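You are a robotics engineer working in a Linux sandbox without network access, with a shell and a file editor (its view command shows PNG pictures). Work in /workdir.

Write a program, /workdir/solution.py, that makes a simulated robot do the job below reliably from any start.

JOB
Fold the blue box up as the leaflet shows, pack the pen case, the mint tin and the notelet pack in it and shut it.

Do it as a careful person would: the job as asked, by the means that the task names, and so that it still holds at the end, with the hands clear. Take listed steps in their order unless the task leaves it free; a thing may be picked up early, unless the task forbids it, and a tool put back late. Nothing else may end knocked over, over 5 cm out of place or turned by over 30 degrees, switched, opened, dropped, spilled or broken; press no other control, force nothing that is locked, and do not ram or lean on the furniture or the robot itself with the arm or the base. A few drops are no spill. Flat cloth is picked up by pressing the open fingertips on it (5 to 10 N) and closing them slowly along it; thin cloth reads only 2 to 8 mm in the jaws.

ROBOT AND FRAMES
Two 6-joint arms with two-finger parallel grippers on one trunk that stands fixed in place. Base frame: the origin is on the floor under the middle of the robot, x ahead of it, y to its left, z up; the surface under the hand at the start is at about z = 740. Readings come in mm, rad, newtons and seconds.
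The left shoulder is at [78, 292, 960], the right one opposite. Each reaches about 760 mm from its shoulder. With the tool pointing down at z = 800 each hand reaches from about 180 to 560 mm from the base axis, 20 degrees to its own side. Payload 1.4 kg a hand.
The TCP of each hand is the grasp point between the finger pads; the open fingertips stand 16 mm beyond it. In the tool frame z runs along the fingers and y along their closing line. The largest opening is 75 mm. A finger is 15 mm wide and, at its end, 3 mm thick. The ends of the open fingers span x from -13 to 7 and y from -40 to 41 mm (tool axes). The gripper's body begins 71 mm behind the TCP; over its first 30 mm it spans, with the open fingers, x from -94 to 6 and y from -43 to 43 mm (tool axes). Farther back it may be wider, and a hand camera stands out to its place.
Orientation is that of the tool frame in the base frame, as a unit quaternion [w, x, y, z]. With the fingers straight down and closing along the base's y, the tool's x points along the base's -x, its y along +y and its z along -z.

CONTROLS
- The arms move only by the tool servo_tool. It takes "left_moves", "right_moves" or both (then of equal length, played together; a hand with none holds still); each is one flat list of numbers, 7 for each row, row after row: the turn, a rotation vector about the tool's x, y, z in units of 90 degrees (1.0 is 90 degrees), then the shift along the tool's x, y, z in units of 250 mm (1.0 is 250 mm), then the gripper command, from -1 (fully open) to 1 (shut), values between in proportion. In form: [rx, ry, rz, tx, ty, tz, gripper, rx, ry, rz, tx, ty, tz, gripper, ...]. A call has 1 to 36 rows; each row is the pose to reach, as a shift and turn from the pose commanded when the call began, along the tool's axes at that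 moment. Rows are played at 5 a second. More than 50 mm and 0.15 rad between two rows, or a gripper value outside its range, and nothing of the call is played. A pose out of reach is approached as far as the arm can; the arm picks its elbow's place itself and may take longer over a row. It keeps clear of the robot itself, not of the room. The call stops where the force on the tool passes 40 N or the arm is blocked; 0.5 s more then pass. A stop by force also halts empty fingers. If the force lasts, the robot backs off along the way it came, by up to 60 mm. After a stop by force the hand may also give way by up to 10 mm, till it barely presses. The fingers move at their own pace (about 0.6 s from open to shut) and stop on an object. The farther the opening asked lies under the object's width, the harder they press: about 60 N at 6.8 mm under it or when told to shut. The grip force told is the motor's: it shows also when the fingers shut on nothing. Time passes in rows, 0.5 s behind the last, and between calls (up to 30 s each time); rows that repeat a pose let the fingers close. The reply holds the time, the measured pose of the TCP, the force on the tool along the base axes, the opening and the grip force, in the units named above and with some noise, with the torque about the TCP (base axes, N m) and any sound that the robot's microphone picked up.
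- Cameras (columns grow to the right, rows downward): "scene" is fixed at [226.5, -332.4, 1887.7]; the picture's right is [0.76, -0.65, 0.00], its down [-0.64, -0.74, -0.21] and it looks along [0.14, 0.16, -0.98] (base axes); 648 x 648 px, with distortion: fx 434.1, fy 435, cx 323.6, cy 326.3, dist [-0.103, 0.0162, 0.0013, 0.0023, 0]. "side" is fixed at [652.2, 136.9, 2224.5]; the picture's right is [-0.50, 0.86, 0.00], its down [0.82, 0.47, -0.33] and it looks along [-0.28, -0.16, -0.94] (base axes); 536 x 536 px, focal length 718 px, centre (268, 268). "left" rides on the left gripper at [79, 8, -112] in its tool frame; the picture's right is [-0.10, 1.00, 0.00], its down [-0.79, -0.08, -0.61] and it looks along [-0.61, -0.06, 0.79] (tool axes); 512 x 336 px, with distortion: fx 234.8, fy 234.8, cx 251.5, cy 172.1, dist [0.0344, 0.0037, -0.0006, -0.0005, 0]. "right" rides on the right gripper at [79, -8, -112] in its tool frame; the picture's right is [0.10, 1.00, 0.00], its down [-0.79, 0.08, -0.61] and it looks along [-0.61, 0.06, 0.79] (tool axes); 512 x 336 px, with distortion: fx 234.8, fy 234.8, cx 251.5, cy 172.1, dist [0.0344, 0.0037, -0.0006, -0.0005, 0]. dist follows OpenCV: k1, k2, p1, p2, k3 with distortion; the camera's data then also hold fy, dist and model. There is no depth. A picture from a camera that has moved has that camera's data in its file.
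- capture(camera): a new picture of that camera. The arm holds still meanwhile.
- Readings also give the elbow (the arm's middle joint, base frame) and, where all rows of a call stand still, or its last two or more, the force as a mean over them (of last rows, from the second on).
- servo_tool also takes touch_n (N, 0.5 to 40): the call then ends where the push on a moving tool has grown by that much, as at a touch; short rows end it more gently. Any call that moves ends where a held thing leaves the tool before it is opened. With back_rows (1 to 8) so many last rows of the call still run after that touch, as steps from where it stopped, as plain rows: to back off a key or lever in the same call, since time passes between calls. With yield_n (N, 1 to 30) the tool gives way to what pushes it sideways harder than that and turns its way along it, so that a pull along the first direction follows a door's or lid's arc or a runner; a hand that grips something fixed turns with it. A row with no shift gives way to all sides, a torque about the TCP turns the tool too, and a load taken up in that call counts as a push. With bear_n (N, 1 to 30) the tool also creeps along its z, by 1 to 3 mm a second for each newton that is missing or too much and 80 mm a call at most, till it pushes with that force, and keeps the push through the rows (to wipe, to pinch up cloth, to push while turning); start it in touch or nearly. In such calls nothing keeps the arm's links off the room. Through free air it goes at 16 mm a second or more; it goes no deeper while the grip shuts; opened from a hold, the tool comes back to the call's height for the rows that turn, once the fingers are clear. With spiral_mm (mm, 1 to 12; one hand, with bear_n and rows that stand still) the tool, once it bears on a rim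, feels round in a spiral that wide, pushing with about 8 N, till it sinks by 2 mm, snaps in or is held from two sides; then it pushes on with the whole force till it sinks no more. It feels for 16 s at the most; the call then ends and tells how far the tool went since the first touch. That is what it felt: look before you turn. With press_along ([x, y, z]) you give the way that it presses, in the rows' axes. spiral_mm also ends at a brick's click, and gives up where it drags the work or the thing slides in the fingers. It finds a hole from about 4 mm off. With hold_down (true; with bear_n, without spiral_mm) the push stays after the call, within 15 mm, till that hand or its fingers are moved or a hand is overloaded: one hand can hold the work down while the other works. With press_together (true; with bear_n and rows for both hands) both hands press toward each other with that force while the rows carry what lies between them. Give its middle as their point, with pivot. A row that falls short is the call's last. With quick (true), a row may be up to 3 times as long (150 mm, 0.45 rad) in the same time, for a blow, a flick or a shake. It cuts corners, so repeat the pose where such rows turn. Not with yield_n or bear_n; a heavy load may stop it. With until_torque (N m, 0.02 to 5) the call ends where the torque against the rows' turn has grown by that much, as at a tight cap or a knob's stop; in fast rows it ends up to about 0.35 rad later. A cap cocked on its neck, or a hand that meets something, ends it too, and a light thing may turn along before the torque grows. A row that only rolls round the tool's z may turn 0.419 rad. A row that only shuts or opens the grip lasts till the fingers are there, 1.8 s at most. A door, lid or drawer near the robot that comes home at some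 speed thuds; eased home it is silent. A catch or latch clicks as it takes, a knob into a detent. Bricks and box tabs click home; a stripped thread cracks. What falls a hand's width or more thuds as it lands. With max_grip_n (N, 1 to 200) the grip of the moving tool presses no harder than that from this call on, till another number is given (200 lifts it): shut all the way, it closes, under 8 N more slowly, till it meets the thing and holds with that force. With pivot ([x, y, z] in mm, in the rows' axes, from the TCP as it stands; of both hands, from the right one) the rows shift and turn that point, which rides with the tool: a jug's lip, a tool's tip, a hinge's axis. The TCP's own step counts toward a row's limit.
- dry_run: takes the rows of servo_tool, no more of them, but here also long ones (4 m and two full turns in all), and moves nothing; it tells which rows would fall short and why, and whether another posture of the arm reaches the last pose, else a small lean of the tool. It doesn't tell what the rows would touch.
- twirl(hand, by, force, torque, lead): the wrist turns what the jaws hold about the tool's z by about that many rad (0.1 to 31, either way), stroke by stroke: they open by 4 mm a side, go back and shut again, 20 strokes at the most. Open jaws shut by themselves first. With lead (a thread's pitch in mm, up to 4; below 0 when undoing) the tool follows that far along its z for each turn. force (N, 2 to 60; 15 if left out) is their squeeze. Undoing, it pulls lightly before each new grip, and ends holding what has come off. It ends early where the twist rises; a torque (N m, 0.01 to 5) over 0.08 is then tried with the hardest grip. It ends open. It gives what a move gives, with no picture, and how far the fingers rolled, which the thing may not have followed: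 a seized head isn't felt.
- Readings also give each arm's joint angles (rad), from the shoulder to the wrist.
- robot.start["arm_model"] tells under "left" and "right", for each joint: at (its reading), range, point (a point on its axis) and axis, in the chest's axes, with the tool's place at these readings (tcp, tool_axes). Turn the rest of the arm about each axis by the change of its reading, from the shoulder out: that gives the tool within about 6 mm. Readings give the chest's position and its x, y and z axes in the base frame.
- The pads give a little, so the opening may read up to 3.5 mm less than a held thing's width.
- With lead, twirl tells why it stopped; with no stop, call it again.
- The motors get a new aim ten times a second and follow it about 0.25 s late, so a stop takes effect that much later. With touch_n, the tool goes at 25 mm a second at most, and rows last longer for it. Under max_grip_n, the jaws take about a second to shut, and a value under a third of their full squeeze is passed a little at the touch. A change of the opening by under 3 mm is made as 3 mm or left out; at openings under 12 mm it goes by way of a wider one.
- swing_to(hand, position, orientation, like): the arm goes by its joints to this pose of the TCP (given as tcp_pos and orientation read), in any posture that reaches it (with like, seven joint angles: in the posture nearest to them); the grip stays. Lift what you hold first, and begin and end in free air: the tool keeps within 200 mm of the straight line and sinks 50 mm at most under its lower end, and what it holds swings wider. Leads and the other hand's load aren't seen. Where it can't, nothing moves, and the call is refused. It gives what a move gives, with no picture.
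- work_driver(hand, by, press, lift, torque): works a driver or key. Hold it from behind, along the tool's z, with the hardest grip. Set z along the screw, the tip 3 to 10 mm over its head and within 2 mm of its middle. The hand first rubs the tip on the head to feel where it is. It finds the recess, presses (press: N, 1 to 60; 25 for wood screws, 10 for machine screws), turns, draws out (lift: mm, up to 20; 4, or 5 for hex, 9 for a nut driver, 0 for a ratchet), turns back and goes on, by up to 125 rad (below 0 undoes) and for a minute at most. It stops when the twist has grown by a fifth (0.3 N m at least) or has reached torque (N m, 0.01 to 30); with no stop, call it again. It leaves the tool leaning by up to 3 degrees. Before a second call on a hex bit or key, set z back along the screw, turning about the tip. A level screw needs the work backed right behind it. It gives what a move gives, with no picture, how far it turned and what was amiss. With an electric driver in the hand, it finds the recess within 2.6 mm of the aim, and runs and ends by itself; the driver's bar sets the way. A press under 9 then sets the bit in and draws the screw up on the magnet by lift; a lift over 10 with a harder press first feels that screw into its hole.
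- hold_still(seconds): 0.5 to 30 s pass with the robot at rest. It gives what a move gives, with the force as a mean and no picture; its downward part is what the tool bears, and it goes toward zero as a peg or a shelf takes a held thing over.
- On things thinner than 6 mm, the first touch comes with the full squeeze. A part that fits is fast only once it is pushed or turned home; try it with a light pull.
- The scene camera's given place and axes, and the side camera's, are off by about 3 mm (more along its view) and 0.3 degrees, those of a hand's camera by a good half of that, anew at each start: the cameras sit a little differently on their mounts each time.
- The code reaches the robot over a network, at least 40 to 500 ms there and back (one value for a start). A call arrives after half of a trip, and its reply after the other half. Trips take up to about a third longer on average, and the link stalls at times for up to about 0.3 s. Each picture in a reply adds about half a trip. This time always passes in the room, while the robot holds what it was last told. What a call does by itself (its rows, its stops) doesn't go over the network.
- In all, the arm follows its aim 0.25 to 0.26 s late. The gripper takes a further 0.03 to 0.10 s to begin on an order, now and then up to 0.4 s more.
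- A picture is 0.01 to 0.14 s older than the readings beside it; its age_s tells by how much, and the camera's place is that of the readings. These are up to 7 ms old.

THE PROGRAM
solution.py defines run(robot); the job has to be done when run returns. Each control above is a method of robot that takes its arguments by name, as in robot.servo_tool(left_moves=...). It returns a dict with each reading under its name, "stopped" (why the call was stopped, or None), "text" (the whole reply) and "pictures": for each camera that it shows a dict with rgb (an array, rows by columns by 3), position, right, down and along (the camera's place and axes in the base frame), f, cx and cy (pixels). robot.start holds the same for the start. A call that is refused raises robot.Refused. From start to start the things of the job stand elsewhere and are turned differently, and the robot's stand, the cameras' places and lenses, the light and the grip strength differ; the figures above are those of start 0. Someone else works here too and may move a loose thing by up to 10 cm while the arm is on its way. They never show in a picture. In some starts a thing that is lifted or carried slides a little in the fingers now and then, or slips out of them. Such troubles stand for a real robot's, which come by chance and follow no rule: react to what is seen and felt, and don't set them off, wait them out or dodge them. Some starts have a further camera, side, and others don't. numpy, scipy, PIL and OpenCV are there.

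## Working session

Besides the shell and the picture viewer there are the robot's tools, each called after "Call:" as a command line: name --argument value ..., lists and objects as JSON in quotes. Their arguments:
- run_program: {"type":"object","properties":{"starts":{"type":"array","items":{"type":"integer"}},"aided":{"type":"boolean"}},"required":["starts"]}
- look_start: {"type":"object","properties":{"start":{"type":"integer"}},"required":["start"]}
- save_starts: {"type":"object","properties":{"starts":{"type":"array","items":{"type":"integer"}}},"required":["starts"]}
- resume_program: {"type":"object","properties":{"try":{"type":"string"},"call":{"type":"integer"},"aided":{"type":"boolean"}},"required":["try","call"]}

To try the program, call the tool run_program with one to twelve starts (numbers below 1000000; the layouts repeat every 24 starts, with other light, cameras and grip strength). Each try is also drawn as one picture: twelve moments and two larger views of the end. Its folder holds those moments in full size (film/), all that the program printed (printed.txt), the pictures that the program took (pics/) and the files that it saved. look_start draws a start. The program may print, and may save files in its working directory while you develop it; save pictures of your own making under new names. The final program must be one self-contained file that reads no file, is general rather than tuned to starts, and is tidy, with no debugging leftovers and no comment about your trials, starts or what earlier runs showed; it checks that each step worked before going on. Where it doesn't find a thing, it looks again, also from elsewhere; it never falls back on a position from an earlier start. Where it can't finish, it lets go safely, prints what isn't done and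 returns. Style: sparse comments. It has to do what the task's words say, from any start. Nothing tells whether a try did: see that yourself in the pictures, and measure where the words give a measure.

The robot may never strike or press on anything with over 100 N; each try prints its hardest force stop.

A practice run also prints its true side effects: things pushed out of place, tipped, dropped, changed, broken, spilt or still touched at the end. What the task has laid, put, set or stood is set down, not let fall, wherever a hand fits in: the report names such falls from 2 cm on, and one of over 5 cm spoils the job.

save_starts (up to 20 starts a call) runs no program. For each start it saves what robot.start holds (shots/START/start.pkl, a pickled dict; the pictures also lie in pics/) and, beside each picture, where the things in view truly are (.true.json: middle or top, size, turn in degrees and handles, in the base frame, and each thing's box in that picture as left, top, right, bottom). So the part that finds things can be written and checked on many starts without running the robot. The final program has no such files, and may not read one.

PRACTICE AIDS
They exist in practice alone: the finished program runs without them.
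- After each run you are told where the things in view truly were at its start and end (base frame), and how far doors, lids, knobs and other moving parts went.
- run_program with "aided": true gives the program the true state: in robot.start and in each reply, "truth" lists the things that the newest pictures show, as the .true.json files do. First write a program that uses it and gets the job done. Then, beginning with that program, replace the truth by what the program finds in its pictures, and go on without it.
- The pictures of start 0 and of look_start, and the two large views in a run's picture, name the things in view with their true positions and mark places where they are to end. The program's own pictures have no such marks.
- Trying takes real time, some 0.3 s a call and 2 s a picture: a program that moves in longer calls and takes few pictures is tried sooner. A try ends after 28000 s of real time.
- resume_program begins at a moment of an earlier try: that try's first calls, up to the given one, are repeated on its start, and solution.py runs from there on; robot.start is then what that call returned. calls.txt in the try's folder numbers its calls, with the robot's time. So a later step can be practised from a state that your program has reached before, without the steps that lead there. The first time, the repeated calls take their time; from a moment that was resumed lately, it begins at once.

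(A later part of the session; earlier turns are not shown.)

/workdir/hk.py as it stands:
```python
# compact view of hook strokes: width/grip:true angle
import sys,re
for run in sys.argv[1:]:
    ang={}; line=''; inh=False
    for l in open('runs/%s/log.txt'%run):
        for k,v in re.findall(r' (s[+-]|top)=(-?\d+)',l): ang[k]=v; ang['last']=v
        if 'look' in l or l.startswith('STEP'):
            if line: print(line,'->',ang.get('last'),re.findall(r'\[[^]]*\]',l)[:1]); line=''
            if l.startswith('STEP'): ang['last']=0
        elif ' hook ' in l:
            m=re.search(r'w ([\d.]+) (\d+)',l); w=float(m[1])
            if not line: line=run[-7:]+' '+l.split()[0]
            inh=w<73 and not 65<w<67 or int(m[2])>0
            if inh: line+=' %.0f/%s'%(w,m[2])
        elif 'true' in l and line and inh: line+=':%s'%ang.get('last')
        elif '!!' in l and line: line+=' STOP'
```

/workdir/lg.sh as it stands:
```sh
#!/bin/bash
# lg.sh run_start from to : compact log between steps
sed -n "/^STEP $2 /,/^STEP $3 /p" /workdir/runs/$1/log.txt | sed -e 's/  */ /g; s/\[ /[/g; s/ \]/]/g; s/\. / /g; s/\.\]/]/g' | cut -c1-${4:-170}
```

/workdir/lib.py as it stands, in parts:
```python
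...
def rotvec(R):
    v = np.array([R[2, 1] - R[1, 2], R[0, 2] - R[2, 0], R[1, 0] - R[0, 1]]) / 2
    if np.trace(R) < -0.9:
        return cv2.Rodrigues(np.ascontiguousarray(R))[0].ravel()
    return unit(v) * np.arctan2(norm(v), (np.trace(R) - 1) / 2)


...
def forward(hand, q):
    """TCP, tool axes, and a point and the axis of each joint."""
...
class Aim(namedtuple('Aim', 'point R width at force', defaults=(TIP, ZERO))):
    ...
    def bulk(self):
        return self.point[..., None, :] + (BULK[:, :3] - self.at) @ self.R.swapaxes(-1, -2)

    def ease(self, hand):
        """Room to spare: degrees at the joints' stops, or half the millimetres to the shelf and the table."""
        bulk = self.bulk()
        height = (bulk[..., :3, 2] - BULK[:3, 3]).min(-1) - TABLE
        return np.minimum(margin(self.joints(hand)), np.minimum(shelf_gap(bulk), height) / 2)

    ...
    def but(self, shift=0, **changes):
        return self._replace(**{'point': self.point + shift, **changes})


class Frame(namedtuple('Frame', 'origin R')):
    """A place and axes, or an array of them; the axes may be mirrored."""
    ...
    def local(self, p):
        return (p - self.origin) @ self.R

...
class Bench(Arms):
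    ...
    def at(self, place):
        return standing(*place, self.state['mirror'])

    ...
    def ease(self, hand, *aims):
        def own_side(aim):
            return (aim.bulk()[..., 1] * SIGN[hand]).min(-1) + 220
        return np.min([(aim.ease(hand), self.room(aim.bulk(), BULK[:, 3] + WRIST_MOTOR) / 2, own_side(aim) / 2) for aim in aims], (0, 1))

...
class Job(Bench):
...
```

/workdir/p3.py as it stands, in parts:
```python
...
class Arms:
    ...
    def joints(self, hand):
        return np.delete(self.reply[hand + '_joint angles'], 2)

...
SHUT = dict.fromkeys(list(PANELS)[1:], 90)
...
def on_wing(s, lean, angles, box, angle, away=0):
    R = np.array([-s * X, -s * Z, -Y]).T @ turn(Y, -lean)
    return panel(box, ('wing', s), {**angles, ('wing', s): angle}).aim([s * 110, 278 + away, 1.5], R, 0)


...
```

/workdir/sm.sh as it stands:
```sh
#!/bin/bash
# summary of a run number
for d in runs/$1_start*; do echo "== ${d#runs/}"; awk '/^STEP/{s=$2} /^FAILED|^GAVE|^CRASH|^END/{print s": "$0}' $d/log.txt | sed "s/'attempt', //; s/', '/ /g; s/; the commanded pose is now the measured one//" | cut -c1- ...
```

Call:
run_program --starts '[8,9,19,0]' --aided true

```text
start 8: the program ran to its end; ended at 315 s after 217 calls; force stops 0; side effects: none; picture: runs/059_start8/film.png
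truly, at the start (base frame, mm): blue box middle [351.0, -58.0, 741.0], turned 169.0 degrees; pen case middle [472.0, -530.0, 750.0], turned 20.0 degrees; blue box inside top [350.0, -60.0, 743.0], turned 169.0 degrees; mint tin middle [452.0, 183.0, 750.0], turned 99.0 degrees; notelet pack middle [306.0, 255.0, 749.0], turned -45.0 degrees; blue box back wall middle [329.0, -172.0, 741.0], turned to -0.0 degrees (shut 90.0, open 0.0); blue box right back ear middle [211.0, -148.0, 741.0], turned to 0.0 degrees (shut 90.0, open 0.0); blue box right front ear middle [255.0, 80.0, 741.0], turned to -0.0 degrees (shut 90.0, open 0.0); blue box right side middle [232.0, -35.0, 741.0], turned to 0.0 degrees (shut 90.0, open 0.0); blue box lid middle [308.0, -280.0, 741.0], turned to 0.0 degrees (shut 90.0, open 0.0); blue box left back ear middle [447.0, -194.0, 741.0], turned to 0.0 degrees (shut 90.0, open 0.0); blue box front wall middle [373.0, 56.0, 741.0], turned to -0.0 degrees (shut 90.0, open 0.0); blue box right lid wing middle [199.0, -262.0, 741.0], turned to 0.0 degrees (shut 90.0, open 0.0); blue box wall top middle [378.0, 82.0, 741.0], turned to -0.0 degrees (shut 90.0, open 0.0); blue box inner wall middle [383.0, 109.0, 741.0], turned to 0.0 degrees (shut 90.0, open 0.0); blue box left side middle [469.0, -81.0, 741.0], turned to 0.0 degrees (shut 90.0, open 0.0)
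truly, at the end (base frame, mm): blue box middle [388.0, -9.0, 742.0], turned -172.0 degrees; pen case middle [472.0, -530.0, 750.0], turned 20.0 degrees; blue box inside top [388.0, -11.0, 743.0], turned -172.0 degrees; mint tin middle [502.0, 299.0, 750.0], turned -90.0 degrees; notelet pack middle [301.0, 321.0, 749.0], turned 60.0 degrees; blue box right side middle [290.0, -22.0, 766.0], turned to 85.0 degrees (shut 90.0, open 0.0); blue box right front ear middle [274.0, 94.0, 765.0], turned to -1.0 degrees (shut 90.0, open 0.0); blue box right back ear middle [304.0, -137.0, 765.0], turned to -3.7 degrees (shut 90.0, open 0.0); blue box front wall middle [373.0, 105.0, 742.0], turned to 0.1 degrees (shut 90.0, open 0.0); blue box wall top middle [369.0, 133.0, 742.0], turned to 0.0 degrees (shut 90.0, open 0.0); blue box back wall middle [403.0, -124.0, 742.0], turned to -0.1 degrees (shut 90.0, open 0.0); blue box inner wall middle [366.0, 159.0, 742.0], turned to -0.0 degrees (shut 90.0, open 0.0); blue box left side middle [485.0, 4.0, 766.0], turned to 86.0 degrees (shut 90.0, open 0.0); blue box right lid wing middle [308.0, -251.0, 742.0], turned to 0.2 degrees (shut 90.0, open 0.0); blue box left front ear middle [475.0, 120.0, 765.0], turned to -10.1 degrees (shut 90.0, open 0.0); blue box left back ear middle [505.0, -110.0, 765.0], turned to -10.4 degrees (shut 90.0, open 0.0)
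truly, parts that move: blue box back wall turns from 90 (shut) to 0 (open) degrees: -0 at the start, -1.1 to 0.1 on the way, -0.1 at the end; blue box right back ear turns from 90 (shut) to 0 (open) degrees: 0 at the start, -15.8 to 0.3 on the way, -3.7 at the end; blue box right front ear turns from 90 (shut) to 0 (open) degrees: -0 at the start, -15 to 0.7 on the way, -1 at the end; blue box right side turns from 90 (shut) to 0 (open) degrees: 0 at the start, 0 to 143.2 on the way, 85 at the end; blue box lid turns from 90 (shut) to 0 (open) degrees: 0 at the start, -0.1 to 0.2 on the way, 0.2 at the end; blue box left back ear turns from 90 (shut) to 0 (open) degrees: 0 at the start, -24.3 to 0.2 on the way, -10.4 at the end; blue box front wall turns from 90 (shut) to 0 (open) degrees: -0 at the start, -0 to 0.8 on the way, 0.1 at the end; blue box right lid wing turns from 90 (shut) to 0 (open) degrees: 0 at the start, 0 to 0.2 on the way, 0.2 at the end

start 9: the program ran to its end; ended at 349 s after 229 calls; force stops 0; side effects: none; picture: runs/059_start9/film.png
truly, at the start (base frame, mm): blue box middle [490.0, -140.0, 741.0], turned -8.0 degrees; pen case middle [364.0, -404.0, 750.0], turned -27.0 degrees; blue box inside top [491.0, -139.0, 743.0], turned -8.0 degrees; mint tin middle [471.0, 363.0, 750.0], turned 0.0 degrees; notelet pack middle [483.0, 280.0, 749.0], turned 98.0 degrees; blue box left side middle [371.0, -124.0, 741.0], turned to 0.0 degrees (shut 90.0, open 0.0); blue box left lid wing middle [412.0, 102.0, 741.0], turned to 0.0 degrees (shut 90.0, open 0.0); blue box left back ear middle [387.0, -10.0, 741.0], turned to 0.0 degrees (shut 90.0, open 0.0); blue box left front ear middle [355.0, -241.0,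 741.0], turned to -0.0 degrees (shut 90.0, open 0.0); blue box front wall middle [475.0, -255.0, 741.0], turned to -0.0 degrees (shut 90.0, open 0.0); blue box back wall middle [506.0, -26.0, 741.0], turned to -0.0 degrees (shut 90.0, open 0.0); blue box lid middle [521.0, 84.0, 741.0], turned to 0.0 degrees (shut 90.0, open 0.0); blue box wall top middle [471.0, -282.0, 741.0], turned to -0.0 degrees (shut 90.0, open 0.0); blue box inner wall middle [467.0, -309.0, 741.0], turned to 0.0 degrees (shut 90.0, open 0.0); blue box lid flap middle [535.0, 189.0, 741.0], turned to 0.0 degrees (shut 90.0, open 0.0); blue box right side middle [610.0, -157.0, 741.0], turned to 0.0 degrees (shut 90.0, open 0.0)
truly, at the end (base frame, mm): blue box middle [382.0, -17.0, 742.0], turned 5.0 degrees; pen case middle [364.0, -404.0, 750.0], turned -27.0 degrees; blue box inside top [382.0, -16.0, 743.0], turned 5.0 degrees; mint tin middle [504.0, 402.0, 750.0], turned 0.0 degrees; notelet pack middle [349.0, 396.0, 749.0], turned -180.0 degrees; blue box right side middle [480.0, -9.0, 766.0], turned to 87.1 degrees (shut 90.0, open 0.0); blue box right back ear middle [475.0, 106.0, 765.0], turned to -10.9 degrees (shut 90.0, open 0.0); blue box back wall middle [372.0, 98.0, 742.0], turned to -0.1 degrees (shut 90.0, open 0.0); blue box right front ear middle [495.0, -125.0, 765.0], turned to -10.7 degrees (shut 90.0, open 0.0); blue box right lid wing middle [473.0, 221.0, 742.0], turned to 0.1 degrees (shut 90.0, open 0.0); blue box lid middle [363.0, 208.0, 741.0], turned to 0.1 degrees (shut 90.0, open 0.0); blue box left side middle [284.0, -26.0, 766.0], turned to 84.1 degrees (shut 90.0, open 0.0); blue box front wall middle [392.0, -133.0, 742.0], turned to 0.0 degrees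 (shut 90.0, open 0.0); blue box left back ear middle [270.0, 88.0, 765.0], turned to -7.7 degrees (shut 90.0, open 0.0); blue box wall top middle [395.0, -160.0, 742.0], turned to 0.2 degrees (shut 90.0, open 0.0); blue box inner wall middle [397.0, -187.0, 742.0], turned to 0.2 degrees (shut 90.0, open 0.0)
truly, parts that move: blue box left side turns from 90 (shut) to 0 (open) degrees: 0 at the start, 0 to 143.2 on the way, 84.1 at the end; blue box left lid wing turns from 90 (shut) to 0 (open) degrees: 0 at the start, 0 to 0.1 on the way, 0.1 at the end; blue box left back ear turns from 90 (shut) to 0 (open) degrees: 0 at the start, -19.8 to 0 on the way, -7.7 at the end; blue box left front ear turns from 90 (shut) to 0 (open) degrees: -0 at the start, -19.8 to 0.6 on the way, -7.7 at the end; blue box front wall turns from 90 (shut) to 0 (open) degrees: -0 at the start, -0 to 1.2 on the way, 0 at the end; blue box back wall turns from 90 (shut) to 0 (open) degrees: -0 at the start, -1.5 to 0.2 on the way, -0.1 at the end; blue box lid turns from 90 (shut) to 0 (open) degrees: 0 at the start, -0.3 to 0.2 on the way, 0.1 at the end; blue box wall top turns from 90 (shut) to 0 (open) degrees: -0 at the start, -0 to 0.2 on the way, 0.2 at the end

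start 19: the program ran to its end; ended at 630 s after 446 calls; force stops 17, the hardest at 40 N; side effects: none; picture: runs/059_start19/film.png
truly, at the start (base frame, mm): blue box middle [343.0, -84.0, 741.0], turned 173.0 degrees; pen case middle [283.0, -526.0, 750.0], turned 29.0 degrees; blue box inside top [343.0, -86.0, 743.0], turned 173.0 degrees; mint tin middle [402.0, 199.0, 750.0], turned 169.0 degrees; notelet pack middle [232.0, 238.0, 749.0], turned 29.0 degrees; blue box left lid wing middle [423.0, -326.0, 741.0], turned to 0.0 degrees (shut 90.0, open 0.0); blue box lid middle [314.0, -309.0, 741.0], turned to 0.0 degrees (shut 90.0, open 0.0); blue box back wall middle [328.0, -199.0, 741.0], turned to -0.0 degrees (shut 90.0, open 0.0); blue box left back ear middle [447.0, -214.0, 741.0], turned to 0.0 degrees (shut 90.0, open 0.0); blue box right front ear middle [239.0, 48.0, 741.0], turned to -0.0 degrees (shut 90.0, open 0.0); blue box wall top middle [362.0, 58.0, 741.0], turned to -0.0 degrees (shut 90.0, open 0.0); blue box front wall middle [358.0, 31.0, 741.0], turned to -0.0 degrees (shut 90.0, open 0.0); blue box inner wall middle [365.0, 84.0, 741.0], turned to 0.0 degrees (shut 90.0, open 0.0); blue box lid flap middle [300.0, -414.0, 741.0], turned to 0.0 degrees (shut 90.0, open 0.0); blue box right lid wing middle [203.0, -297.0, 741.0], turned to 0.0 degrees (shut 90.0, open 0.0); blue box left side middle [463.0, -100.0, 741.0], turned to 0.0 degrees (shut 90.0, open 0.0)
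truly, at the end (base frame, mm): blue box middle [388.0, 13.0, 742.0], turned 176.0 degrees; pen case middle [283.0, -526.0, 750.0], turned 29.0 degrees; blue box inside top [388.0, 11.0, 743.0], turned 176.0 degrees; mint tin middle [401.0, 321.0, 750.0], turned -180.0 degrees; notelet pack middle [257.0, 320.0, 749.0], turned -89.0 degrees; blue box right side middle [290.0, 21.0, 766.0], turned to 85.0 degrees (shut 90.0, open 0.0); blue box right back ear middle [281.0, -94.0, 765.0], turned to -0.9 degrees (shut 90.0, open 0.0); blue box right front ear middle [299.0, 138.0, 765.0], turned to -0.8 degrees (shut 90.0, open 0.0); blue box back wall middle [379.0, -102.0, 742.0], turned to -0.0 degrees (shut 90.0, open 0.0); blue box front wall middle [397.0, 129.0, 742.0], turned to 0.1 degrees (shut 90.0, open 0.0); blue box wall top middle [399.0, 156.0, 742.0], turned to 0.0 degrees (shut 90.0, open 0.0); blue box left side middle [486.0, 6.0, 766.0], turned to 86.2 degrees (shut 90.0, open 0.0); blue box right lid wing middle [260.0, -207.0, 742.0], turned to 0.3 degrees (shut 90.0, open 0.0); blue box inner wall middle [401.0, 183.0, 742.0], turned to 0.0 degrees (shut 90.0, open 0.0); blue box left back ear middle [482.0, -109.0, 765.0], turned to -10.3 degrees (shut 90.0, open 0.0); blue box lid middle [371.0, -212.0, 741.0], turned to 0.0 degrees (shut 90.0, open 0.0)
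truly, parts that move: blue box left lid wing turns from 90 (shut) to 0 (open) degrees: 0 at the start, 0 to 0.1 on the way, 0.1 at the end; blue box lid turns from 90 (shut) to 0 (open) degrees: 0 at the start, -0.1 to 0.2 on the way, 0 at the end; blue box back wall turns from 90 (shut) to 0 (open) degrees: -0 at the start, -0.5 to 0.1 on the way, -0 at the end; blue box left back ear turns from 90 (shut) to 0 (open) degrees: 0 at the start, -24 to 0.1 on the way, -10.3 at the end; blue box right front ear turns from 90 (shut) to 0 (open) degrees: -0 at the start, -14.6 to 0.5 on the way, -0.8 at the end; blue box wall top turns from 90 (shut) to 0 (open) degrees: -0 at the start, -0.1 to -0 on the way, 0 at the end; blue box front wall turns from 90 (shut) to 0 (open) degrees: -0 at the start, -0 to 0.9 on the way, 0.1 at the end; blue box inner wall turns from 90 (shut) to 0 (open) degrees: 0 at the start, 0 to 0 on the way, 0 at the end

start 0: the program ran to its end; ended at 350 s after 226 calls; force stops 0; side effects: none; picture: runs/059_start0/film.png
truly, at the start (base frame, mm): blue box middle [401.0, -12.0, 741.0], turned 161.0 degrees; pen case middle [265.0, -463.0, 750.0], turned 86.0 degrees; blue box inside top [400.0, -13.0, 743.0], turned 161.0 degrees; mint tin middle [258.0, 321.0, 750.0], turned -10.0 degrees; notelet pack middle [460.0, 296.0, 749.0], turned -165.0 degrees; blue box right front ear middle [324.0, 138.0, 741.0], turned to -0.0 degrees (shut 90.0, open 0.0); blue box wall top middle [447.0, 124.0, 741.0], turned to -0.0 degrees (shut 90.0, open 0.0); blue box inner wall middle [455.0, 149.0, 741.0], turned to 0.0 degrees (shut 90.0, open 0.0); blue box front wall middle [438.0, 98.0, 741.0], turned to -0.0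 degrees (shut 90.0, open 0.0); blue box right side middle [287.0, 27.0, 741.0], turned to 0.0 degrees (shut 90.0, open 0.0); blue box right back ear middle [250.0, -83.0, 741.0], turned to 0.0 degrees (shut 90.0, open 0.0); blue box back wall middle [364.0, -122.0, 741.0], turned to -0.0 degrees (shut 90.0, open 0.0); blue box right lid wing middle [223.0, -194.0, 741.0], turned to 0.0 degrees (shut 90.0, open 0.0); blue box left front ear middle [553.0, 61.0, 741.0], turned to -0.0 degrees (shut 90.0, open 0.0); blue box lid middle [329.0, -226.0, 741.0], turned to 0.0 degrees (shut 90.0, open 0.0); blue box left side middle [515.0, -50.0, 741.0], turned to 0.0 degrees (shut 90.0, open 0.0)
truly, at the end (base frame, mm): blue box middle [388.0, 13.0, 741.0], turned 176.0 degrees; pen case middle [265.0, -463.0, 750.0], turned 86.0 degrees; blue box inside top [388.0, 11.0, 743.0], turned 176.0 degrees; mint tin middle [262.0, 356.0, 750.0], turned -89.0 degrees; notelet pack middle [467.0, 318.0, 749.0], turned -180.0 degrees; blue box left side middle [485.0, 5.0, 766.0], turned to 86.9 degrees (shut 90.0, open 0.0); blue box left front ear middle [500.0, 121.0, 765.0], turned to -10.5 degrees (shut 90.0, open 0.0); blue box front wall middle [397.0, 128.0, 742.0], turned to 0.2 degrees (shut 90.0, open 0.0); blue box wall top middle [399.0, 155.0, 742.0], turned to 0.0 degrees (shut 90.0, open 0.0); blue box inner wall middle [401.0, 182.0, 742.0], turned to 0.0 degrees (shut 90.0, open 0.0); blue box left back ear middle [482.0, -110.0, 765.0], turned to -10.7 degrees (shut 90.0, open 0.0); blue box right side middle [289.0, 20.0, 766.0], turned to 84.0 degrees (shut 90.0, open 0.0); blue box right front ear middle [298.0, 137.0, 765.0], turned to -0.8 degrees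 (shut 90.0, open 0.0); blue box back wall middle [379.0, -103.0, 742.0], turned to 0.0 degrees (shut 90.0, open 0.0); blue box lid flap middle [362.0, -319.0, 742.0], turned to 0.0 degrees (shut 90.0, open 0.0); blue box right lid wing middle [260.0, -208.0, 742.0], turned to 0.9 degrees (shut 90.0, open 0.0)
truly, parts that move: blue box right front ear turns from 90 (shut) to 0 (open) degrees: -0 at the start, -14 to -0 on the way, -0.8 at the end; blue box wall top turns from 90 (shut) to 0 (open) degrees: -0 at the start, -0 to -0 on the way, 0 at the end; blue box inner wall turns from 90 (shut) to 0 (open) degrees: 0 at the start, 0 to 0 on the way, 0 at the end; blue box front wall turns from 90 (shut) to 0 (open) degrees: -0 at the start, -0 to 0.5 on the way, 0.2 at the end; blue box right side turns from 90 (shut) to 0 (open) degrees: 0 at the start, 0 to 142.7 on the way, 84 at the end; blue box right back ear turns from 90 (shut) to 0 (open) degrees: 0 at the start, -14.3 to 0.1 on the way, -0.9 at the end; blue box back wall turns from 90 (shut) to 0 (open) degrees: -0 at the start, -0.8 to 0.3 on the way, 0 at the end; blue box right lid wing turns from 90 (shut) to 0 (open) degrees: 0 at the start, 0 to 0.9 on the way, 0.9 at the end
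```

```bash
cd /workdir && ./sm.sh 059 150; python3 hk.py 059_start8 059_start9 059_start19 059_start0 | cut -c1-130; grep -h '!!' runs/059*/log.txt | grep -v 'left the tool' | cut -c1-150
```

```text
== 059_start0
3: FAILED 46 the fingers do not get round the mint tin ['make_room pick']
6: END ok 224 t 348 real 563
 true 226 [388. 12.6 175.6]
== 059_start19
6: FAILED 256 its edge does not come up ['fold_side lift_side']
6: FAILED 370 its edge does not come up ['fold_side lift_side']
6: END ok 444 t 628 real 901
 true 446 [388.2 13.2 175.6]
== 059_start8
6: END ok 215 t 314 real 519
 true 217 [388. -9.4 187.5]
== 059_start9
6: END ok 227 t 347 real 570
 true 229 [382. 17.4 175. ]
_start8 76 65/12 STOP 0/42 -> 13 ['[351.8 -58.2 169. ]']
_start8 88 66/13 STOP 12/0 -> 23 ['[344.8 -57.2 169.6]']
_start8 100 46/8 36/14 32/18:71 -> 38 ['[340.  -57.2 169.9]']
_start8 112 41/1 2/36 2/22:121:121 -> 72 ['[336.8 -54.  169.8]']
_start8 161 65/10 21/0 0/18:16 -> 16 ['[375.6 -11.2 186.8]']
_start8 173 49/10 35/17 34/18:60 -> 31 ['[378.6 -11.8 186.8]']
_start8 185 32/4 2/23 2/22:120:120 -> 70 ['[380.   -8.2 187.4]']
_start9 76 58/13 15/0 0/41:9 -> 9 ['[488.4 140.4 188. ]']
_start9 88 60/7 43/21 43/20:45 -> 20 ['[493.6 140.6 187.3]']
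_start9 100 47/4 41/19 41/19:59 -> 31 ['[491.2 141.4 188.1]']
_start9 112 42/4 14/0 2/22:121:121 -> 70 ['[494.8 143.2 189. ]']
_start9 172 67/7 STOP 0/13 -> 18 ['[399.4  10.4 175.8]']
_start9 184 63/10 STOP 17/0 -> 28 ['[383.8  11.8 175.2]']
_start9 196 44/6 2/43 2/22:121:121 -> 71 ['[385.   12.8 175. ]']
start19 77 62/12 STOP 33/0 -> 0 ['[342.6 -81.8 171.6]']
start19 89 62/8 3/0 0/41:11 -> 11 ['[333.2 -79.2 171.1]']
start19 101 61/6 STOP 17/0 -> 20 ['[315.2 -75.6 171.3]']
start19 113 43/7 38/19 36/20:62 -> 33 ['[311.4 -76.2 171.6]']
start19 125 35/2 3/24 3/21:116:116 -> 69 ['[308.2 -74.8 171.8]']
start19 174 STOP 52/0 -> 0 ['[379.2   7.4 176.2]']
start19 185 STOP 48/0 -> 0 ['[377.    7.8 176.3]']
start19 196 STOP 54/0 -> 0 ['[374.8   8.  176.5]']
start19 207 STOP 54/0 -> 1 ['[372.    8.  176.7]']
start19 218 STOP 46/0 -> 1 ['[369.    8.4 176.8]']
start19 229 STOP 57/0 -> 1 ['[366.    8.2 177. ]']
start19 240 STOP 50/0 -> 1 ['[363.2   8.2 177. ]']
start19 251 STOP 52/0:1 -> 1 ['[360.7   8.7 177.2]']
start19 286 72/0 STOP 52/0 -> 1 ['[382.   14.8 176.3]']
start19 297 STOP 52/0 -> 1 ['[379.4  15.2 176.5]']
start19 308 STOP 52/0 -> 1 ['[377.4  15.2 176.5]']
start19 319 STOP 47/0 -> 1 ['[374.   15.6 176.8]']
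start19 330 STOP 50/0 -> 1 ['[371.4  15.6 176.7]']
start19 341 STOP 51/0 -> 1 ['[368.2  15.6 176.7]']
start19 352 STOP 41/0 -> 1 ['[365.4  15.6 176.7]']
start19 363 65/6 46/5 STOP 0/0:15 -> 15 ['[368.7  15.  175.9]']
start19 400 48/6 40/19 40/20:54 -> 28 ['[381.4  14.6 176. ]']
start19 412 45/4 32/13 2/20:119:119 -> 70 ['[384.   13.2 176.3]']
_start0 95 63/9 40/0 0/45:13 -> 13 ['[399.8 -12.2 161.5]']
_start0 107 45/13 38/19 38/19:54 -> 27 ['[399.6 -13.  161.3]']
_start0 119 39/18 29/19 3/25:118:118 -> 69 ['[401.2 -14.4 161. ]']
_start0 168 68/16 STOP 10/0 -> 16 ['[400.6  13.4 175.1]']
_start0 180 44/19 STOP 10/0 -> 34 ['[394.   13.4 175.6]']
_start0 192 39/3 2/50 3/25:121:121 -> 70 ['[391.   15.6 175.6]']
  !! 171 ['stopped in row 7 (right hand): the arm was blocked (hand on something outside); the commanded pose is now the measured one']
  !! 183 ['stopped in row 7 (right hand): the arm was blocked (hand on something outside); the commanded pose is now the measured one']
  !! 80 ['stopped in row 5 (right hand): the force on the tool passed its limit at 40 N (the readings are from after the stop); the commanded pose is 
  !! 104 ['stopped in row 7 (right hand): the arm was blocked (hand on something outside); the commanded pose is now the measured one']
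  !! 176 ['stopped in row 4 (left hand): the force on the tool passed its limit at 40 N (the readings are from after the stop); the commanded pose is 
  !! 187 ['stopped in row 3 (left hand): the force on the tool passed its limit at 40 N (the readings are from after the stop); the commanded pose is 
  !! 198 ['stopped in row 3 (left hand): the force on the tool passed its limit at 40 N (the readings are from after the stop); the commanded pose is 
  !! 209 ['stopped in row 3 (left hand): the force on the tool passed its limit at 40 N (the readings are from after the stop); the commanded pose is 
  !! 220 ['stopped in row 4 (left hand): the force on the tool passed its limit at 40 N (the readings are from after the stop); the commanded pose is 
  !! 231 ['stopped in row 3 (left hand): the force on the tool passed its limit at 40 N (the readings are from after the stop); the commanded pose is 
  !! 242 ['stopped in row 3 (left hand): the force on the tool passed its limit at 40 N (the readings are from after the stop); the commanded pose is 
  !! 253 ['stopped in row 2 (left hand): the force on the tool passed its limit at 40 N (the readings are from after the stop); the commanded pose is 
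  !! 288 ['stopped in row 3 (left hand): the force on the tool passed its limit at 40 N (the readings are from after the stop); the commanded pose is 
  !! 299 ['stopped in row 2 (left hand): the force on the tool passed its limit at 40 N (the readings are from after the stop); the commanded pose is 
  !! 310 ['stopped in row 3 (left hand): the force on the tool passed its limit at 40 N (the readings are from after the stop); the commanded pose is 
  !! 321 ['stopped in row 4 (left hand): the force on the tool passed its limit at 40 N (the readings are from after the stop); the commanded pose is 
  !! 332 ['stopped in row 4 (left hand): the force on the tool passed its limit at 40 N (the readings are from after the stop); the commanded pose is 
  !! 343 ['stopped in row 4 (left hand): the force on the tool passed its limit at 40 N (the readings are from after the stop); the commanded pose is 
  !! 354 ['stopped in row 4 (left hand): the force on the tool passed its limit at 40 N (the readings are from after the stop); the commanded pose is 
  !! 367 ['stopped (left hand): the force on the tool passed its limit at 40 N (the readings are from after the stop); the commanded pose is now the m
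  !! 79 ['stopped in row 7 (right hand): the arm was blocked (hand on something outside); the commanded pose is now the measured one']
  !! 91 ['stopped in row 7 (right hand): the arm was blocked (hand on something outside); the commanded pose is now the measured one']
  !! 175 ['stopped in row 7 (left hand): the arm was blocked (hand on something outside); the commanded pose is now the measured one']
  !! 187 ['stopped in row 7 (left hand): the arm was blocked (hand on something outside); the commanded pose is now the measured one']
```

```bash
cd /workdir && ./lg.sh 059_start19 6 7 110 | head -14; ./lg.sh 059_start19 6 7 110 | grep -A5 -E "^ (286|363) hook"; ./lg.sh 059_start0 3 4 150 | head -20; grep plan runs/059*/log.txt
```

```text
STEP 6 fold the other side up call 169 t 265 real 417
 look 0.92 172 [383 7.2 176.2] err [-0.5 -5.2 -0.1]
 174 hook l at [77.1 -3.3 16] lag [-0.5 1.5 3] F [-2 1 2] w 75.1 0
 175 hook l at [81.9 -12.9 -2.3] lag [4.3 -8.1 -4.3] F [-1 -1 31] w 74.8 0
 !! 176 ['stopped in row 4 (left hand): the force on the tool passed its limit at 40 N (the readings are from 
 177 hook l at [118.6 -7.9 35.4] lag [3.2 -6.8 -8.5] F [3 -1 -1] w 52.0 0
 look 0.93 183 [379.2 7.4 176.2] err [0.8 -4.5 0.1]
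 185 hook l at [74.7 -3.1 15.5] lag [-1.7 2.3 2.5] F [1 -2 1] w 74.8 0
 186 hook l at [80 -13.5 -1.7] lag [3.6 -8.1 -3.7] F [-2 -2 30] w 74.5 0
 !! 187 ['stopped in row 3 (left hand): the force on the tool passed its limit at 40 N (the readings are from 
 188 hook l at [116.2 -7.3 37.7] lag [2.6 -5.1 -6.2] F [3 -1 0] w 48.3 0
 look 0.93 194 [377 7.8 176.3] err [1.2 -4.6 0.1]
 196 hook l at [73.9 -5.4 16.8] lag [-2.1 -0 3.8] F [2 -1 2] w 75.1 0
 197 hook l at [79.6 -12.6 -1.7] lag [3.6 -7.3 -3.7] F [-2 -2 32] w 74.5 0
 286 hook l at [74 -3.3 15.5] lag [-2.9 2.1 2.5] F [2 -1 2] w 72.4 0
 287 hook l at [81.4 -15.1 -2.1] lag [4.4 -9.7 -4.1] F [-2 -3 30] w 74.5 0
 !! 288 ['stopped in row 3 (left hand): the force on the tool passed its limit at 40 N (the readings are from 
 289 hook l at [118 -8.5 36.5] lag [2.9 -5.1 -7.6] F [1 -2 0] w 52.4 0
 look 0.92 295 [382 14.8 176.3] err [0.8 -4.5 -0.1]
 297 hook l at [77 -4.7 14.2] lag [0.6 0.9 1.2] F [-1 0 1] w 75.1 0
--
 363 hook l at [74.3 -3.1 16.4] lag [-2.1 2.4 3.4] F [0 0 2] w 75.1 0
 364 hook l at [80.8 -13.7 -1.3] lag [4.5 -8.1 -3.3] F [-2 -4 33] w 74.8 0
 365 hook l at [84 -15.2 -1.6] lag [7.6 -9.7 -3.6] F [3 0 33] w 65.3 6
 366 hook l at [85.1 -9.1 0.3] lag [8.7 -3.5 -1.7] F [5 2 21] w 46.2 5
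 !! 367 ['stopped (left hand): the force on the tool passed its limit at 40 N (the readings are from after the
 368 hook l at [94 -3.9 41.8] lag [-4 1.2 -7.7] F [-1 1 -1] w 0.0 0
STEP 3 set the mint tin aside call 42 t 66 real 109
 item 44 mint tin left 0 [253.3 321.3] 170.0 e 2.1 true [258.0, 321.0, 750.0] 170.0 0
 45 pick l at [243.6 -268.1 31.8] lag [-2.4 1 2.3] F [2 1 1] w 70.1 0
 46 pick l at [243.6 -269.7 20.5] lag [-2.4 -0.6 15.1] F [0 2 15] w 69.8 0
FAILED 46 the fingers do not get round the mint tin ['make_room', 'pick']
 true 48 [400.9 -11.9 161.4]
 look 0.97 58 [401 -12 161.5] err [-5.8 -0.9 0]
 item 59 mint tin scene 0 [268 368] 170.5 e 3.3 true [274.0, 373.0, 750.0] 171.0 0
 item 61 mint tin left 0 [268.8 374.2] 170.5 e 0.8 true [274.0, 373.0, 750.0] 171.0 0
 62 pick l at [247.2 -325.4 32.5] lag [-0.8 -1.3 3] F [0 0 2] w 69.8 0
 63 pick l at [248 -323.8 6.1] lag [-0 0.3 0.6] F [0 0 1] w 69.8 0
 64 pinch l at [249.1 -323 4.5] lag [1 1.1 -1] F [-1 -1 1] w 44.5 35
 65 pick l at [250.2 -322.1 21.5] lag [2.1 2 -3.9] F [1 0 -3] w 44.5 35
 look 0.94 68 [400.9 -11.9 161.4] err [-5.8 -1.2 -0]
 item 68 mint tin left 20 [258.8 376.2] 0.0 e 31.5 true [262.0, 357.0, 769.0] 91.0 0
 69 put l at [252.2 -306.9 23.6] lag [0.4 0.8 -1.8] F [-1 0 -2] w 44.5 35
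 70 put l at [250.1 -306.8 6.8] lag [-1.8 1 2.3] F [1 -1 2] w 44.5 35
 71 put l at [251.2 -306.7 5.9] lag [-0.7 1.1 1.4] F [0 0 1] w 57.3 0
 72 put l at [255.3 -306.4 74.2] lag [3.4 1.4 -0.2] F [0 0 -2] w 57.3 0
 item 74 mint tin left 0 [257.5 358.8] 90.0 e 1.5 true [262.0, 356.0, 750.0] 91.0 0
runs/059_start0/log.txt:  plan [390  10 176] [440 110 150] edge 157.5 leaflet [645.6 -43.8] 246.8
runs/059_start19/log.txt:  plan [390  10 176] [430 110 150] edge 177.5 leaflet [ 561.9 -110.5] 249.1
runs/059_start8/log.txt:  plan [380   0 188] [380 100 158] edge 165.0 leaflet [549.1 -30.4] 233.3
runs/059_start9/log.txt:  plan [390  10 176] [440 110 150] edge 257.5 leaflet [691.2 -66.8] 244.6
```

```bash
cd /workdir && ./lg.sh 056_start1 12 15 130 | grep -v hold_down; echo; ./lg.sh 056_start4 13 14 130 | head -14
```

```text
STEP 12 fold the front wall up call 370 t 504 real 882
 look 0.94 374 [386.4 0.4 180.9] err [-5.8 -8.4 -1.8] top=6(0) inner=14(21)
 look 0.90 380 [386.4 0.4 180.9] err [-5.6 -8.5 -1.1] top=6(0) inner=14(21)
 382 raise_front l at [10.4 -199.6 13.4] lag [-1.5 0.1 1.4] F [0 -1 2] w 40.3 0
 383 raise_front l at [13.5 -82.5 62] lag [-0.5 4.3 4.5] F [3 -5 3] w 40.7 1
 384 raise_front l at [12 -80.8 55.5] lag [-1.9 5.6 8.1] F [-1 0 3] w 23.8 1
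 385 raise_front l at [12.4 -93.9 51.7] lag [-1.6 -8.1 4.2] F [0 -1 4] w 2.2 49
 386 raise_front l at [13.1 -132.6 10.8] lag [-0.1 -6.1 -9.5] F [3 -2 5] w 2.2 50
 true 390 [386.4 0.4 180.9] front=6 top=57 inner=51
 391 raise_front l at [15.2 -121.7 28.2] lag [1.9 -1.2 -3.3] F [-2 2 -1] w 40.1 0
 392 raise_front l at [14.1 -122.8 106.9] lag [0.7 -2.3 -4.6] F [2 0 -2] w 40.1 0
STEP 13 fold the inner wall down call 392 t 538 real 948
 look 0.88 395 [386.4 0.4 180.9] err [-5.6 -5.2 -1.1] front=25 top=31(50) inner=28(10)
 397 roll_front l at [10.3 -169.7 21.7] lag [-2.1 1.4 -0.3] F [-1 -1 2] w 43.2 0
 398 roll_front l at [17.8 -86 30.9] lag [3.9 2.1 2.9] F [-3 -5 0] w 43.4 0
 !! 399 ['stopped in row 19 (left hand): the held thing left the tool; the commanded pose is now the measured one']
 400 roll_front l at [19.2 -82.3 3.3] lag [5.3 5.7 -4.7] F [0 -1 3] w 28.3 2
 401 roll_front l at [18.1 -79.3 4.5] lag [4.1 4 -4.5] F [-1 2 -2] w 8.6 36
 402 roll_front l at [18.6 -79.7 3.6] lag [4.6 3.5 -1.4] F [-1 2 12] w 8.6 35
 403 roll_front l at [18.2 -84.7 13.9] lag [4.1 -1.5 -4.1] F [1 1 -1] w 23.8 0
 404 roll_front l at [17.7 -79.5 13.8] lag [3.7 3.7 0.8] F [0 1 0] w 8.6 50
 405 roll_front l at [18.1 -80.3 7.5] lag [4 3 2.5] F [1 0 12] w 9.4 10
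 406 roll_front l at [20.2 -82.6 12.1] lag [6.2 0.6 -5.9] F [-1 1 -1] w 23.8 0
 407 roll_front l at [19.5 -79.3 12.3] lag [5.5 4 -0.7] F [0 1 0] w 8.6 50
 408 roll_front l at [20.4 -80.2 3.7] lag [6.3 3 -1.3] F [0 1 10] w 9.4 8
 409 roll_front l at [20.2 -80.9 15.1] lag [6.2 2.3 -2.9] F [0 1 -1] w 23.6 0
 410 roll_front l at [19.3 -79.9 15] lag [5.3 3.3 5] F [1 0 4] w 8.6 50
 411 roll_front l at [20.2 -80.6 12.8] lag [6.2 2.7 7.8] F [3 1 16] w 9.2 15
 412 roll_front l at [18.6 -82.4 16.6] lag [4.6 0.8 -1.4] F [0 -1 -1] w 23.8 0
 413 roll_front l at [18.5 -81.6 88.8] lag [4.5 1.6 -3.2] F [0 0 -3] w 28.8 0
FAILED 413 the tabs do not click ['roll_front']
 true 416 [386.6 0.4 180.9] front=90 top=79 inner=100 s+=89 s-=89
 look 0.92 426 [387.4 -1.6 180.9] err [-5.1 -9.1 -1.2] front=90(28) top=79(50) inner=100(10)
 look 0.93 430 [387.4 -1.6 180.9] err [-4.8 -9.4 -1.9] front=90(28) top=79(50) inner=100(10)
 look 0.89 437 [387.4 -1.6 180.9] err [-6.1 -17.1 -1] front=90(32) top=79(50) inner=100(10)
 439 roll_front l at [13.6 -159.9 22.8] lag [0.3 -0.7 0.8] F [-1 -1 2] w 44.8 0
 440 roll_front l at [17.1 -81 27.9] lag [2.3 -4.9 -0.1] F [2 -8 4] w 44.8 0
 441 roll_front l at [28.8 -81.7 0.9] lag [14 -5.5 -7.1] F [1 -2 5] w 29.0 0
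 442 roll_front l at [26.3 -78.7 1.7] lag [11.5 -7.4 -7.3] F [1 -1 -2] w 8.6 49
 443 roll_front l at [27.4 -79.3 0.2] lag [12.6 -8 -4.8] F [2 -1 12] w 9.2 13
 444 roll_front l at [17.6 -75.1 13.5] lag [2.7 -3.8 -4.5] F [-3 3 -1] w 24.1 0
 445 roll_front l at [17.8 -77 13.1] lag [3 -5.6 0.1] F [1 -2 2] w 8.6 49
 446 roll_front l at [17.8 -78.6 4.6] lag [3 -7.2 -0.4] F [0 -2 12] w 9.5 9
 447 roll_front l at [14.5 -74.4 13.2] lag [-0.4 -3 -4.8] F [-1 -1 -2] w 24.3 0
 448 roll_front l at [14.5 -77 13.1] lag [-0.3 -5.7 0.1] F [-1 0 2] w 8.6 50
 !! 449 ['heard: click, click']
 449 roll_front l at [16.1 -77.6 3.5] lag [1.3 -6.3 -1.5] F [0 -1 12] w 9.4 9
 450 roll_front l at [16 -76.2 12.2] lag [1.2 -4.8 -5.8] F [1 -1 -2] w 24.5 0
 451 roll_front l at [15.3 -73.7 88.3] lag [0.4 -2.3 -3.7] F [-1 -1 -1] w 30.4 0
STEP 14 lock the front wall call 451 t 625 real 1115
 look 0.91 457 [387.6 -2 180.8] err [-6.2 -8.9 -1.1]
 459 lock_front l at [3.9 -79.2 61.3] lag [-0.7 -0.1 3.3] F [-1 1 2] w 0.0 33
 460 lock_front l at [6.8 -77.6 47.2] lag [2.2 -2.1 -3.8] F [1 0 22] w 0.0 34
STEP 15 fold the back wall up call 462 t 641 real 1141

STEP 13 fold the inner wall down call 368 t 622 real 1034
 !! 369 ['head pan, tilt: [-0.201, 1.049]']
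 look 0.88 371 [395 3.8 177.6] err [-19.7 -1.1 0.4] front=26 top=55 inner=12
 !! 372 ['head pan, tilt: [-0.201, 1.049]']
 !! 373 ['head pan, tilt: [-0.201, 1.049]']
 373 roll_front l at [29.5 -174.2 23.1] lag [-1.5 -0.2 1.1] F [1 -1 3] w 43.4 0
 !! 374 ['head pan, tilt: [-0.201, 1.049]']
 374 roll_front l at [31.7 -92.2 27.4] lag [1.3 -1.3 -0.6] F [3 -6 5] w 43.7 1
 !! 375 ['head pan, tilt: [-0.201, 1.049]', 'stopped in row 14 (left hand): the held thing left the tool; the commanded pose is no
 !! 376 ['head pan, tilt: [-0.201, 1.049]', 'stopped in row 10 (left hand): the held thing left the tool; the commanded pose is no
 !! 377 ['head pan, tilt: [-0.201, 1.049]']
 377 roll_front l at [31.8 -87.5 7.3] lag [1.5 3.5 -0.7] F [1 -1 9] w 27.9 2
 !! 378 ['head pan, tilt: [-0.201, 1.049]']
 378 roll_front l at [30.5 -84.6 9.6] lag [0.2 1.5 0.6] F [-1 1 0] w 8.6 31
```

```bash
cd /workdir && ./lg.sh 056_start8 16 17 200 | head -24; ./lg.sh 056_start9 20 21 140; ./lg.sh 056_start15 3 4 140 | head -18
```

```text
STEP 16 fold a wing in call 507 t 715 real 1346
 508 hold_tray l at [10.1 -83.9 19.9] lag [0.8 0.3 -2.1] F [0 1 7] w 8.8 55
 509 drag l at [-15.5 -68.2 21] lag [0.1 -1.8 -1] F [3 -1 0] w 8.8 54
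 look 0.85 512 [383 107.8 160.2] err [-0.2 -6 -1]
 514 straddle l at [5.4 -82 32.5] lag [-1.2 0.6 2.5] F [0 -1 2] w 35.8 0
 515 straddle l at [5.4 -82.8 22.8] lag [-1.2 -0.1 0.8] F [-3 0 0] w 35.8 0
 516 pinch l at [6.6 -82.9 21.5] lag [-0 -0.3 -0.5] F [-1 0 1] w 8.8 55
 517 hold_tray l at [6.5 -82.5 21.5] lag [-0 0.1 -0.5] F [-2 0 6] w 8.8 55
 look 0.92 520 [383 107.4 160.3] err [0.7 -3 -1.1] inner=94
 522 straddle r at [113.8 236.5 136.1] lag [1 1.8 3.3] F [2 2 2] w 56.1 0
 !! 523 ["right hand out of reach, approached as far as the arm can: row 1 (row 1: the arm would meet the robot's body; short by 12.0 mm and 0.0 rad)"]
FAILED 523 the arm fell short ['fold_wing', 'crease', 'straddle', 'go', 'move', 'move']
 true 526 [383 107.4 160.3]
 look 0.96 536 [382.9 107.4 160.2] err [-0.2 -3.4 -0.7] lid=6(10)
 look 0.83 539 [383 107.4 160.3] err [-1.1 -6.5 -1.1]
 541 straddle l at [6.4 -83.3 33.7] lag [-0.7 -1.4 3.7] F [0 -1 1] w 35.7 0
 542 straddle l at [7.2 -81.7 21.8] lag [0 0.2 -0.2] F [3 -1 2] w 35.7 0
 543 pinch l at [7.4 -80.8 20.7] lag [0.2 1.1 -1.3] F [0 -1 0] w 8.8 54
 544 hold_tray l at [7.9 -81.2 20.6] lag [0.7 0.7 -1.4] F [2 -1 5] w 8.8 55
 look 0.91 548 [382.4 106.4 160.4] err [0.5 -4.7 -1.3]
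 !! 550 ["right hand out of reach, approached as far as the arm can: row 4 (row 4: the arm would meet the robot's body; short by 4.0 mm and 0.0 rad)"]
 550 straddle r at [114.2 235.4 139] lag [1.1 1.8 3.5] F [0 2 0] w 57.0 0
 !! 551 ["right hand out of reach, approached as far as the arm can: row 1 (row 1: the arm would meet the robot's body; short by 11.0 mm and 0.0 rad)"]
 551 straddle r at [113.6 235.4 139] lag [0.7 7.4 9.3] F [0 1 1] w 57.0 0
STEP 20 pack the mint tin call 571 t 899 real 1572
 item 574 mint tin left 0 [499.1 382.1] 150.3 e 1.4 true [502.0, 387.0, 750.0] 152.0 0
 575 pick l at [-108 488.6 36.5] lag [-0.5 1.7 3.1] F [3 -1 1] w 69.8 0
 576 pick l at [-107.1 487 11.4] lag [0.4 0.1 1.9] F [0 0 5] w 69.8 0
 577 pinch l at [-105.9 487 6.6] lag [1.7 0.1 -2.9] F [0 0 0] w 0.0 38
FAILED 577 the fingers do not hold it ['pack', 'pick', 'pinch', 'check_grip']
 true 579 [399.4 106.4 179.1]
 look 0.98 589 [399.4 106.4 179.1] err [-8.9 7.3 0.7] back=30(35) lid=8(1)
 item 590 mint tin scene 0 [540.3 336.8] 153.4 e 1.3 true [546.0, 347.0, 750.0] 152.0 0
 item 592 mint tin left 0 [543.5 340.6] 150.9 e 1.3 true [546.0, 347.0, 750.0] 152.0 0
 593 pick l at [-153 448.8 33.7] lag [-1.7 4.2 3.1] F [-1 1 1] w 69.8 0
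 594 pick l at [-152.3 443.5 6.9] lag [-1 -1 0.3] F [-1 1 1] w 69.8 0
 595 pinch l at [-151.6 442.8 6.5] lag [-0.3 -1.8 -0.2] F [3 0 1] w 44.3 32
 596 pick l at [-146.2 442.3 18.3] lag [5.1 -2.2 -8.3] F [-7 1 -3] w 44.3 31
 look 0.65 599 [399.4 106.4 179.1] err [-8.9 7.3 0.7] back=30(35) lid=8(1)
 item 599 mint tin left 68 [433.8 -63.8] 0.0 e 31.5 true [444.0, -72.0, 820.0] 92.0 2
 600 put l at [-34.7 24.6 37.2] lag [-1.3 1.3 3.6] F [0 0 0] w 44.3 32
 601 put l at [-36 21.1 14.8] lag [-2.6 -2.2 6.2] F [1 1 1] w 44.3 31
 602 put l at [-35.7 20.5 14.3] lag [-2.4 -2.9 5.7] F [0 0 1] w 57.2 0
 603 put l at [-31.7 25.1 71.7] lag [1.7 1.7 -6.9] F [1 1 0] w 57.2 0
 item 605 mint tin left 0 [436.2 -100] 90.0 e 3.5 true [445.0, -75.0, 753.0] 92.0 0
FAILED 605 the mint tin does not lie where it should ['pack', 'put']
 true 607 [399.2 106.4 179.1]
 look 0.98 617 [399.3 106.2 178.9] err [-8.7 7.3 0.8] lid=8(1)
 item 618 mint tin scene 0 [433.8 -82.5] 90.0 e 1.5 true [445.0, -75.0, 753.0] 92.0 0
 item 620 mint tin right 0 [435 -78.8] 90.0 e 1.5 true [445.0, -75.0, 753.0] 92.0 0
 621 pick r at [-36.6 28.3 33] lag [-0.4 1.5 4] F [0 -1 0] w 69.5 0
 622 pick r at [-36.1 27.4 5.3] lag [0.1 0.6 0.3] F [2 -1 1] w 69.5 0
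 623 pinch r at [-35.6 26.8 4.2] lag [0.6 0 -0.8] F [0 -1 1] w 44.3 31
 624 pick r at [-32.7 24.3 13.8] lag [3.5 -2.5 -11.2] F [2 -1 -1] w 44.3 32
 look 0.97 627 [399.6 106.4 179.1] err [-9.2 6.7 0.7] back=30(35)
 item 627 mint tin right 68 [428.8 -101.2] 90.0 e 26.5 true [437.0, -78.0, 818.0] 91.0 1
 628 put r at [-32.5 24.7 33] lag [0.6 0.7 1] F [0 0 0] w 44.3 31
 629 put r at [-32.8 24.9 8.2] lag [0.3 0.9 1.2] F [-2 1 0] w 44.3 31
 630 put r at [-32.8 23.7 5.7] lag [0.3 -0.3 -1.3] F [-1 1 0] w 57.2 0
 631 put r at [-31.7 23.9 71] lag [1.4 -0 -6] F [0 1 -1] w 57.2 0
 item 633 mint tin right 0 [432.5 -82.5] 90.0 e 4.0 true [440.0, -76.0, 753.0] 91.0 0
STEP 21 pack the notelet pack call 633 t 991 real 1665
STEP 3 set the mint tin aside call 55 t 108 real 190
 item 58 mint tin left 0 [695.6 414.7] 131.2 e 0.7 true [681.0, 423.0, 750.0] 132.0 0
 59 pick l at [-49.2 -328.4 41.5] lag [1.4 -2.4 4.9] F [7 8 1] w 70.1 0
 60 pick l at [-52.5 -328 16.9] lag [-1.8 -2 4.3] F [-6 -5 -1] w 70.1 0
 61 pinch l at [-54.4 -329.5 17.6] lag [-3.7 -3.5 5] F [2 2 1] w 46.1 31
 true 64 [480.9 164 148.2]
 65 pick l at [-48.3 -323.4 17.3] lag [1.8 2.8 -15.3] F [2 3 -1] w 46.1 31
 look 0.95 68 [481 164 148.2] err [8.6 -6.3 -0.4]
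 item 68 mint tin left 20 [367.6 395.6] 115.0 e 7.8 true [368.0, 379.0, 768.0] 115.0 3
 69 put l at [183 -120.8 30.4] lag [1.7 1.5 -2.2] F [1 -3 -2] w 46.1 31
 70 put l at [180.5 -123.4 14.3] lag [-0.8 -1.1 2.7] F [1 -1 1] w 46.1 30
 71 put l at [180.6 -123.3 14.3] lag [-0.8 -1 2.7] F [0 -1 1] w 57.0 0
 72 put l at [182 -123 80.8] lag [0.6 -0.7 -0.8] F [0 2 -1] w 57.0 0
 item 74 mint tin left 0 [389 366.4] 115.0 e 2.7 true [382.0, 365.0, 750.0] 115.0 0
FAILED 74 the mint tin does not lie where it should ['make_room', 'put']
 true 76 [481 164.1 148.3]
 look 0.97 86 [481 164.1 148.3] err [8.8 -6.7 -0.5]
 item 87 mint tin scene 0 [391.6 357.8] 113.2 e 0.5 true [382.0, 365.0, 750.0] 115.0 0
```

```bash
cd /workdir && for s in 0 1 2 3 4 6 8 9 12 15 20; do ./lg.sh 056_start$s 12 14 | grep -v '!!' | awk '/raise_front/{n++; if(n>=2&&n<=4) printf "z%s ", $7} /true/&&!t{t=1; printf "| %s %s %s ", $6,$7,$8} /STEP 13/{f=1} f&&/look/&&!g{g=1; printf "| %s %s %s", $11,$12,$13} /roll_front/{r++} END{print " rolls", r}'; done
cat p1.py p2.py p3.py p4.py p5.py > lib.py; (cat lib.py; cat <<'E'

def run(robot):
    j=Job(robot); j.front,j.back='left','right'
    ang={**SHUT,'back':42,'lid':5,'flap':0}
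    out=[]
    for lean in (-18,-5,-30):
      for place in ([383,107,160],[400,107,160],[383,135,160],[383,80,160],[383,107,168],[365,107,168],[365,135,168],[420,110,150],[400,110,150]):
        box=j.at(np.array(place,float))
        aims=[on_wing(1,lean,ang,j.at(np.array([460,110,165.])),25,92),on_wing(1,lean,ang,box,25,92),on_wing(1,lean,ang,box,25,0).but(point=on_wing(1,lean,ang,box,0,0).point)]+[on_wing(1,lean,ang,box,a) for a in (25,60,90,120,153)]
        st=Frame(*forward('right',j.sent['right'])[:2]); flat=[]
        for a in aims:
            p,R=forward('right',a.joints('right'))[:2]; flat+=[*rotvec(st.R.T@R)/(np.pi/2),*st.local(p)/250,0]
        try: t=robot.dry_run(right_moves=[float(x) for x in flat])['text']
        except robot.Refused as e: t=str(e)
        a=aims[2]
        out.append('%d %s ease %.0f wrist %s back %s %s'%(lean,place,min(x.ease('right') for x in aims),a.bulk()[1].round(),a.bulk()[[3,5,6]].round().tolist(),re.findall(r'row (\d+): the arm would meet (.{12}).*?short by ([\d.]+)',t) or t[:60]))
    open('log.txt','w').write('\n'.join(out))
E
) > solution.py
```

```text
z63.7] z56.1] z52.4] | front=3 top=94 inner=18 | front=27 top=51 inner=11 rolls 7
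z62] z55.5] z51.7] | front=6 top=57 inner=51 | front=25 top=31(50) inner=28(10) rolls 30
z64.4] z58.4] z51.5] | front=10 top=95 inner=10 | front=28 top=55  rolls 10
z65.4] z55.9] z52.6] | front=5 top=64 inner=46 | front=23(29) top=36(50) inner=25(11) rolls 10
z65.2] z60.2] z51] | front=6 top=94  | front=26 top=55 inner=12 rolls 15
z62] z55.1] z51.1] | front=6 top=94 inner=17 | front=26 top=54 inner=11 rolls 7
z61.6] z55.1] z47.2] | front=20 top=86  | front=32 top=49  rolls 7
z63.1] z55.5] z52.7] | front=2 top=86 inner=27 | front=24(28) top=50 inner=15 rolls 7
z63] z57.1] z55.4] | top=91 inner=24  | front=22(28) top=52 inner=11 rolls 7
z62.9] z56.9] z50.7] | front=15 top=92  | front=30 top=53 inner=7(12) rolls 10
z64.9] z58.4] z49] | front=8 top=89 inner=19 | front=28 top=51 inner=13 rolls 10
```

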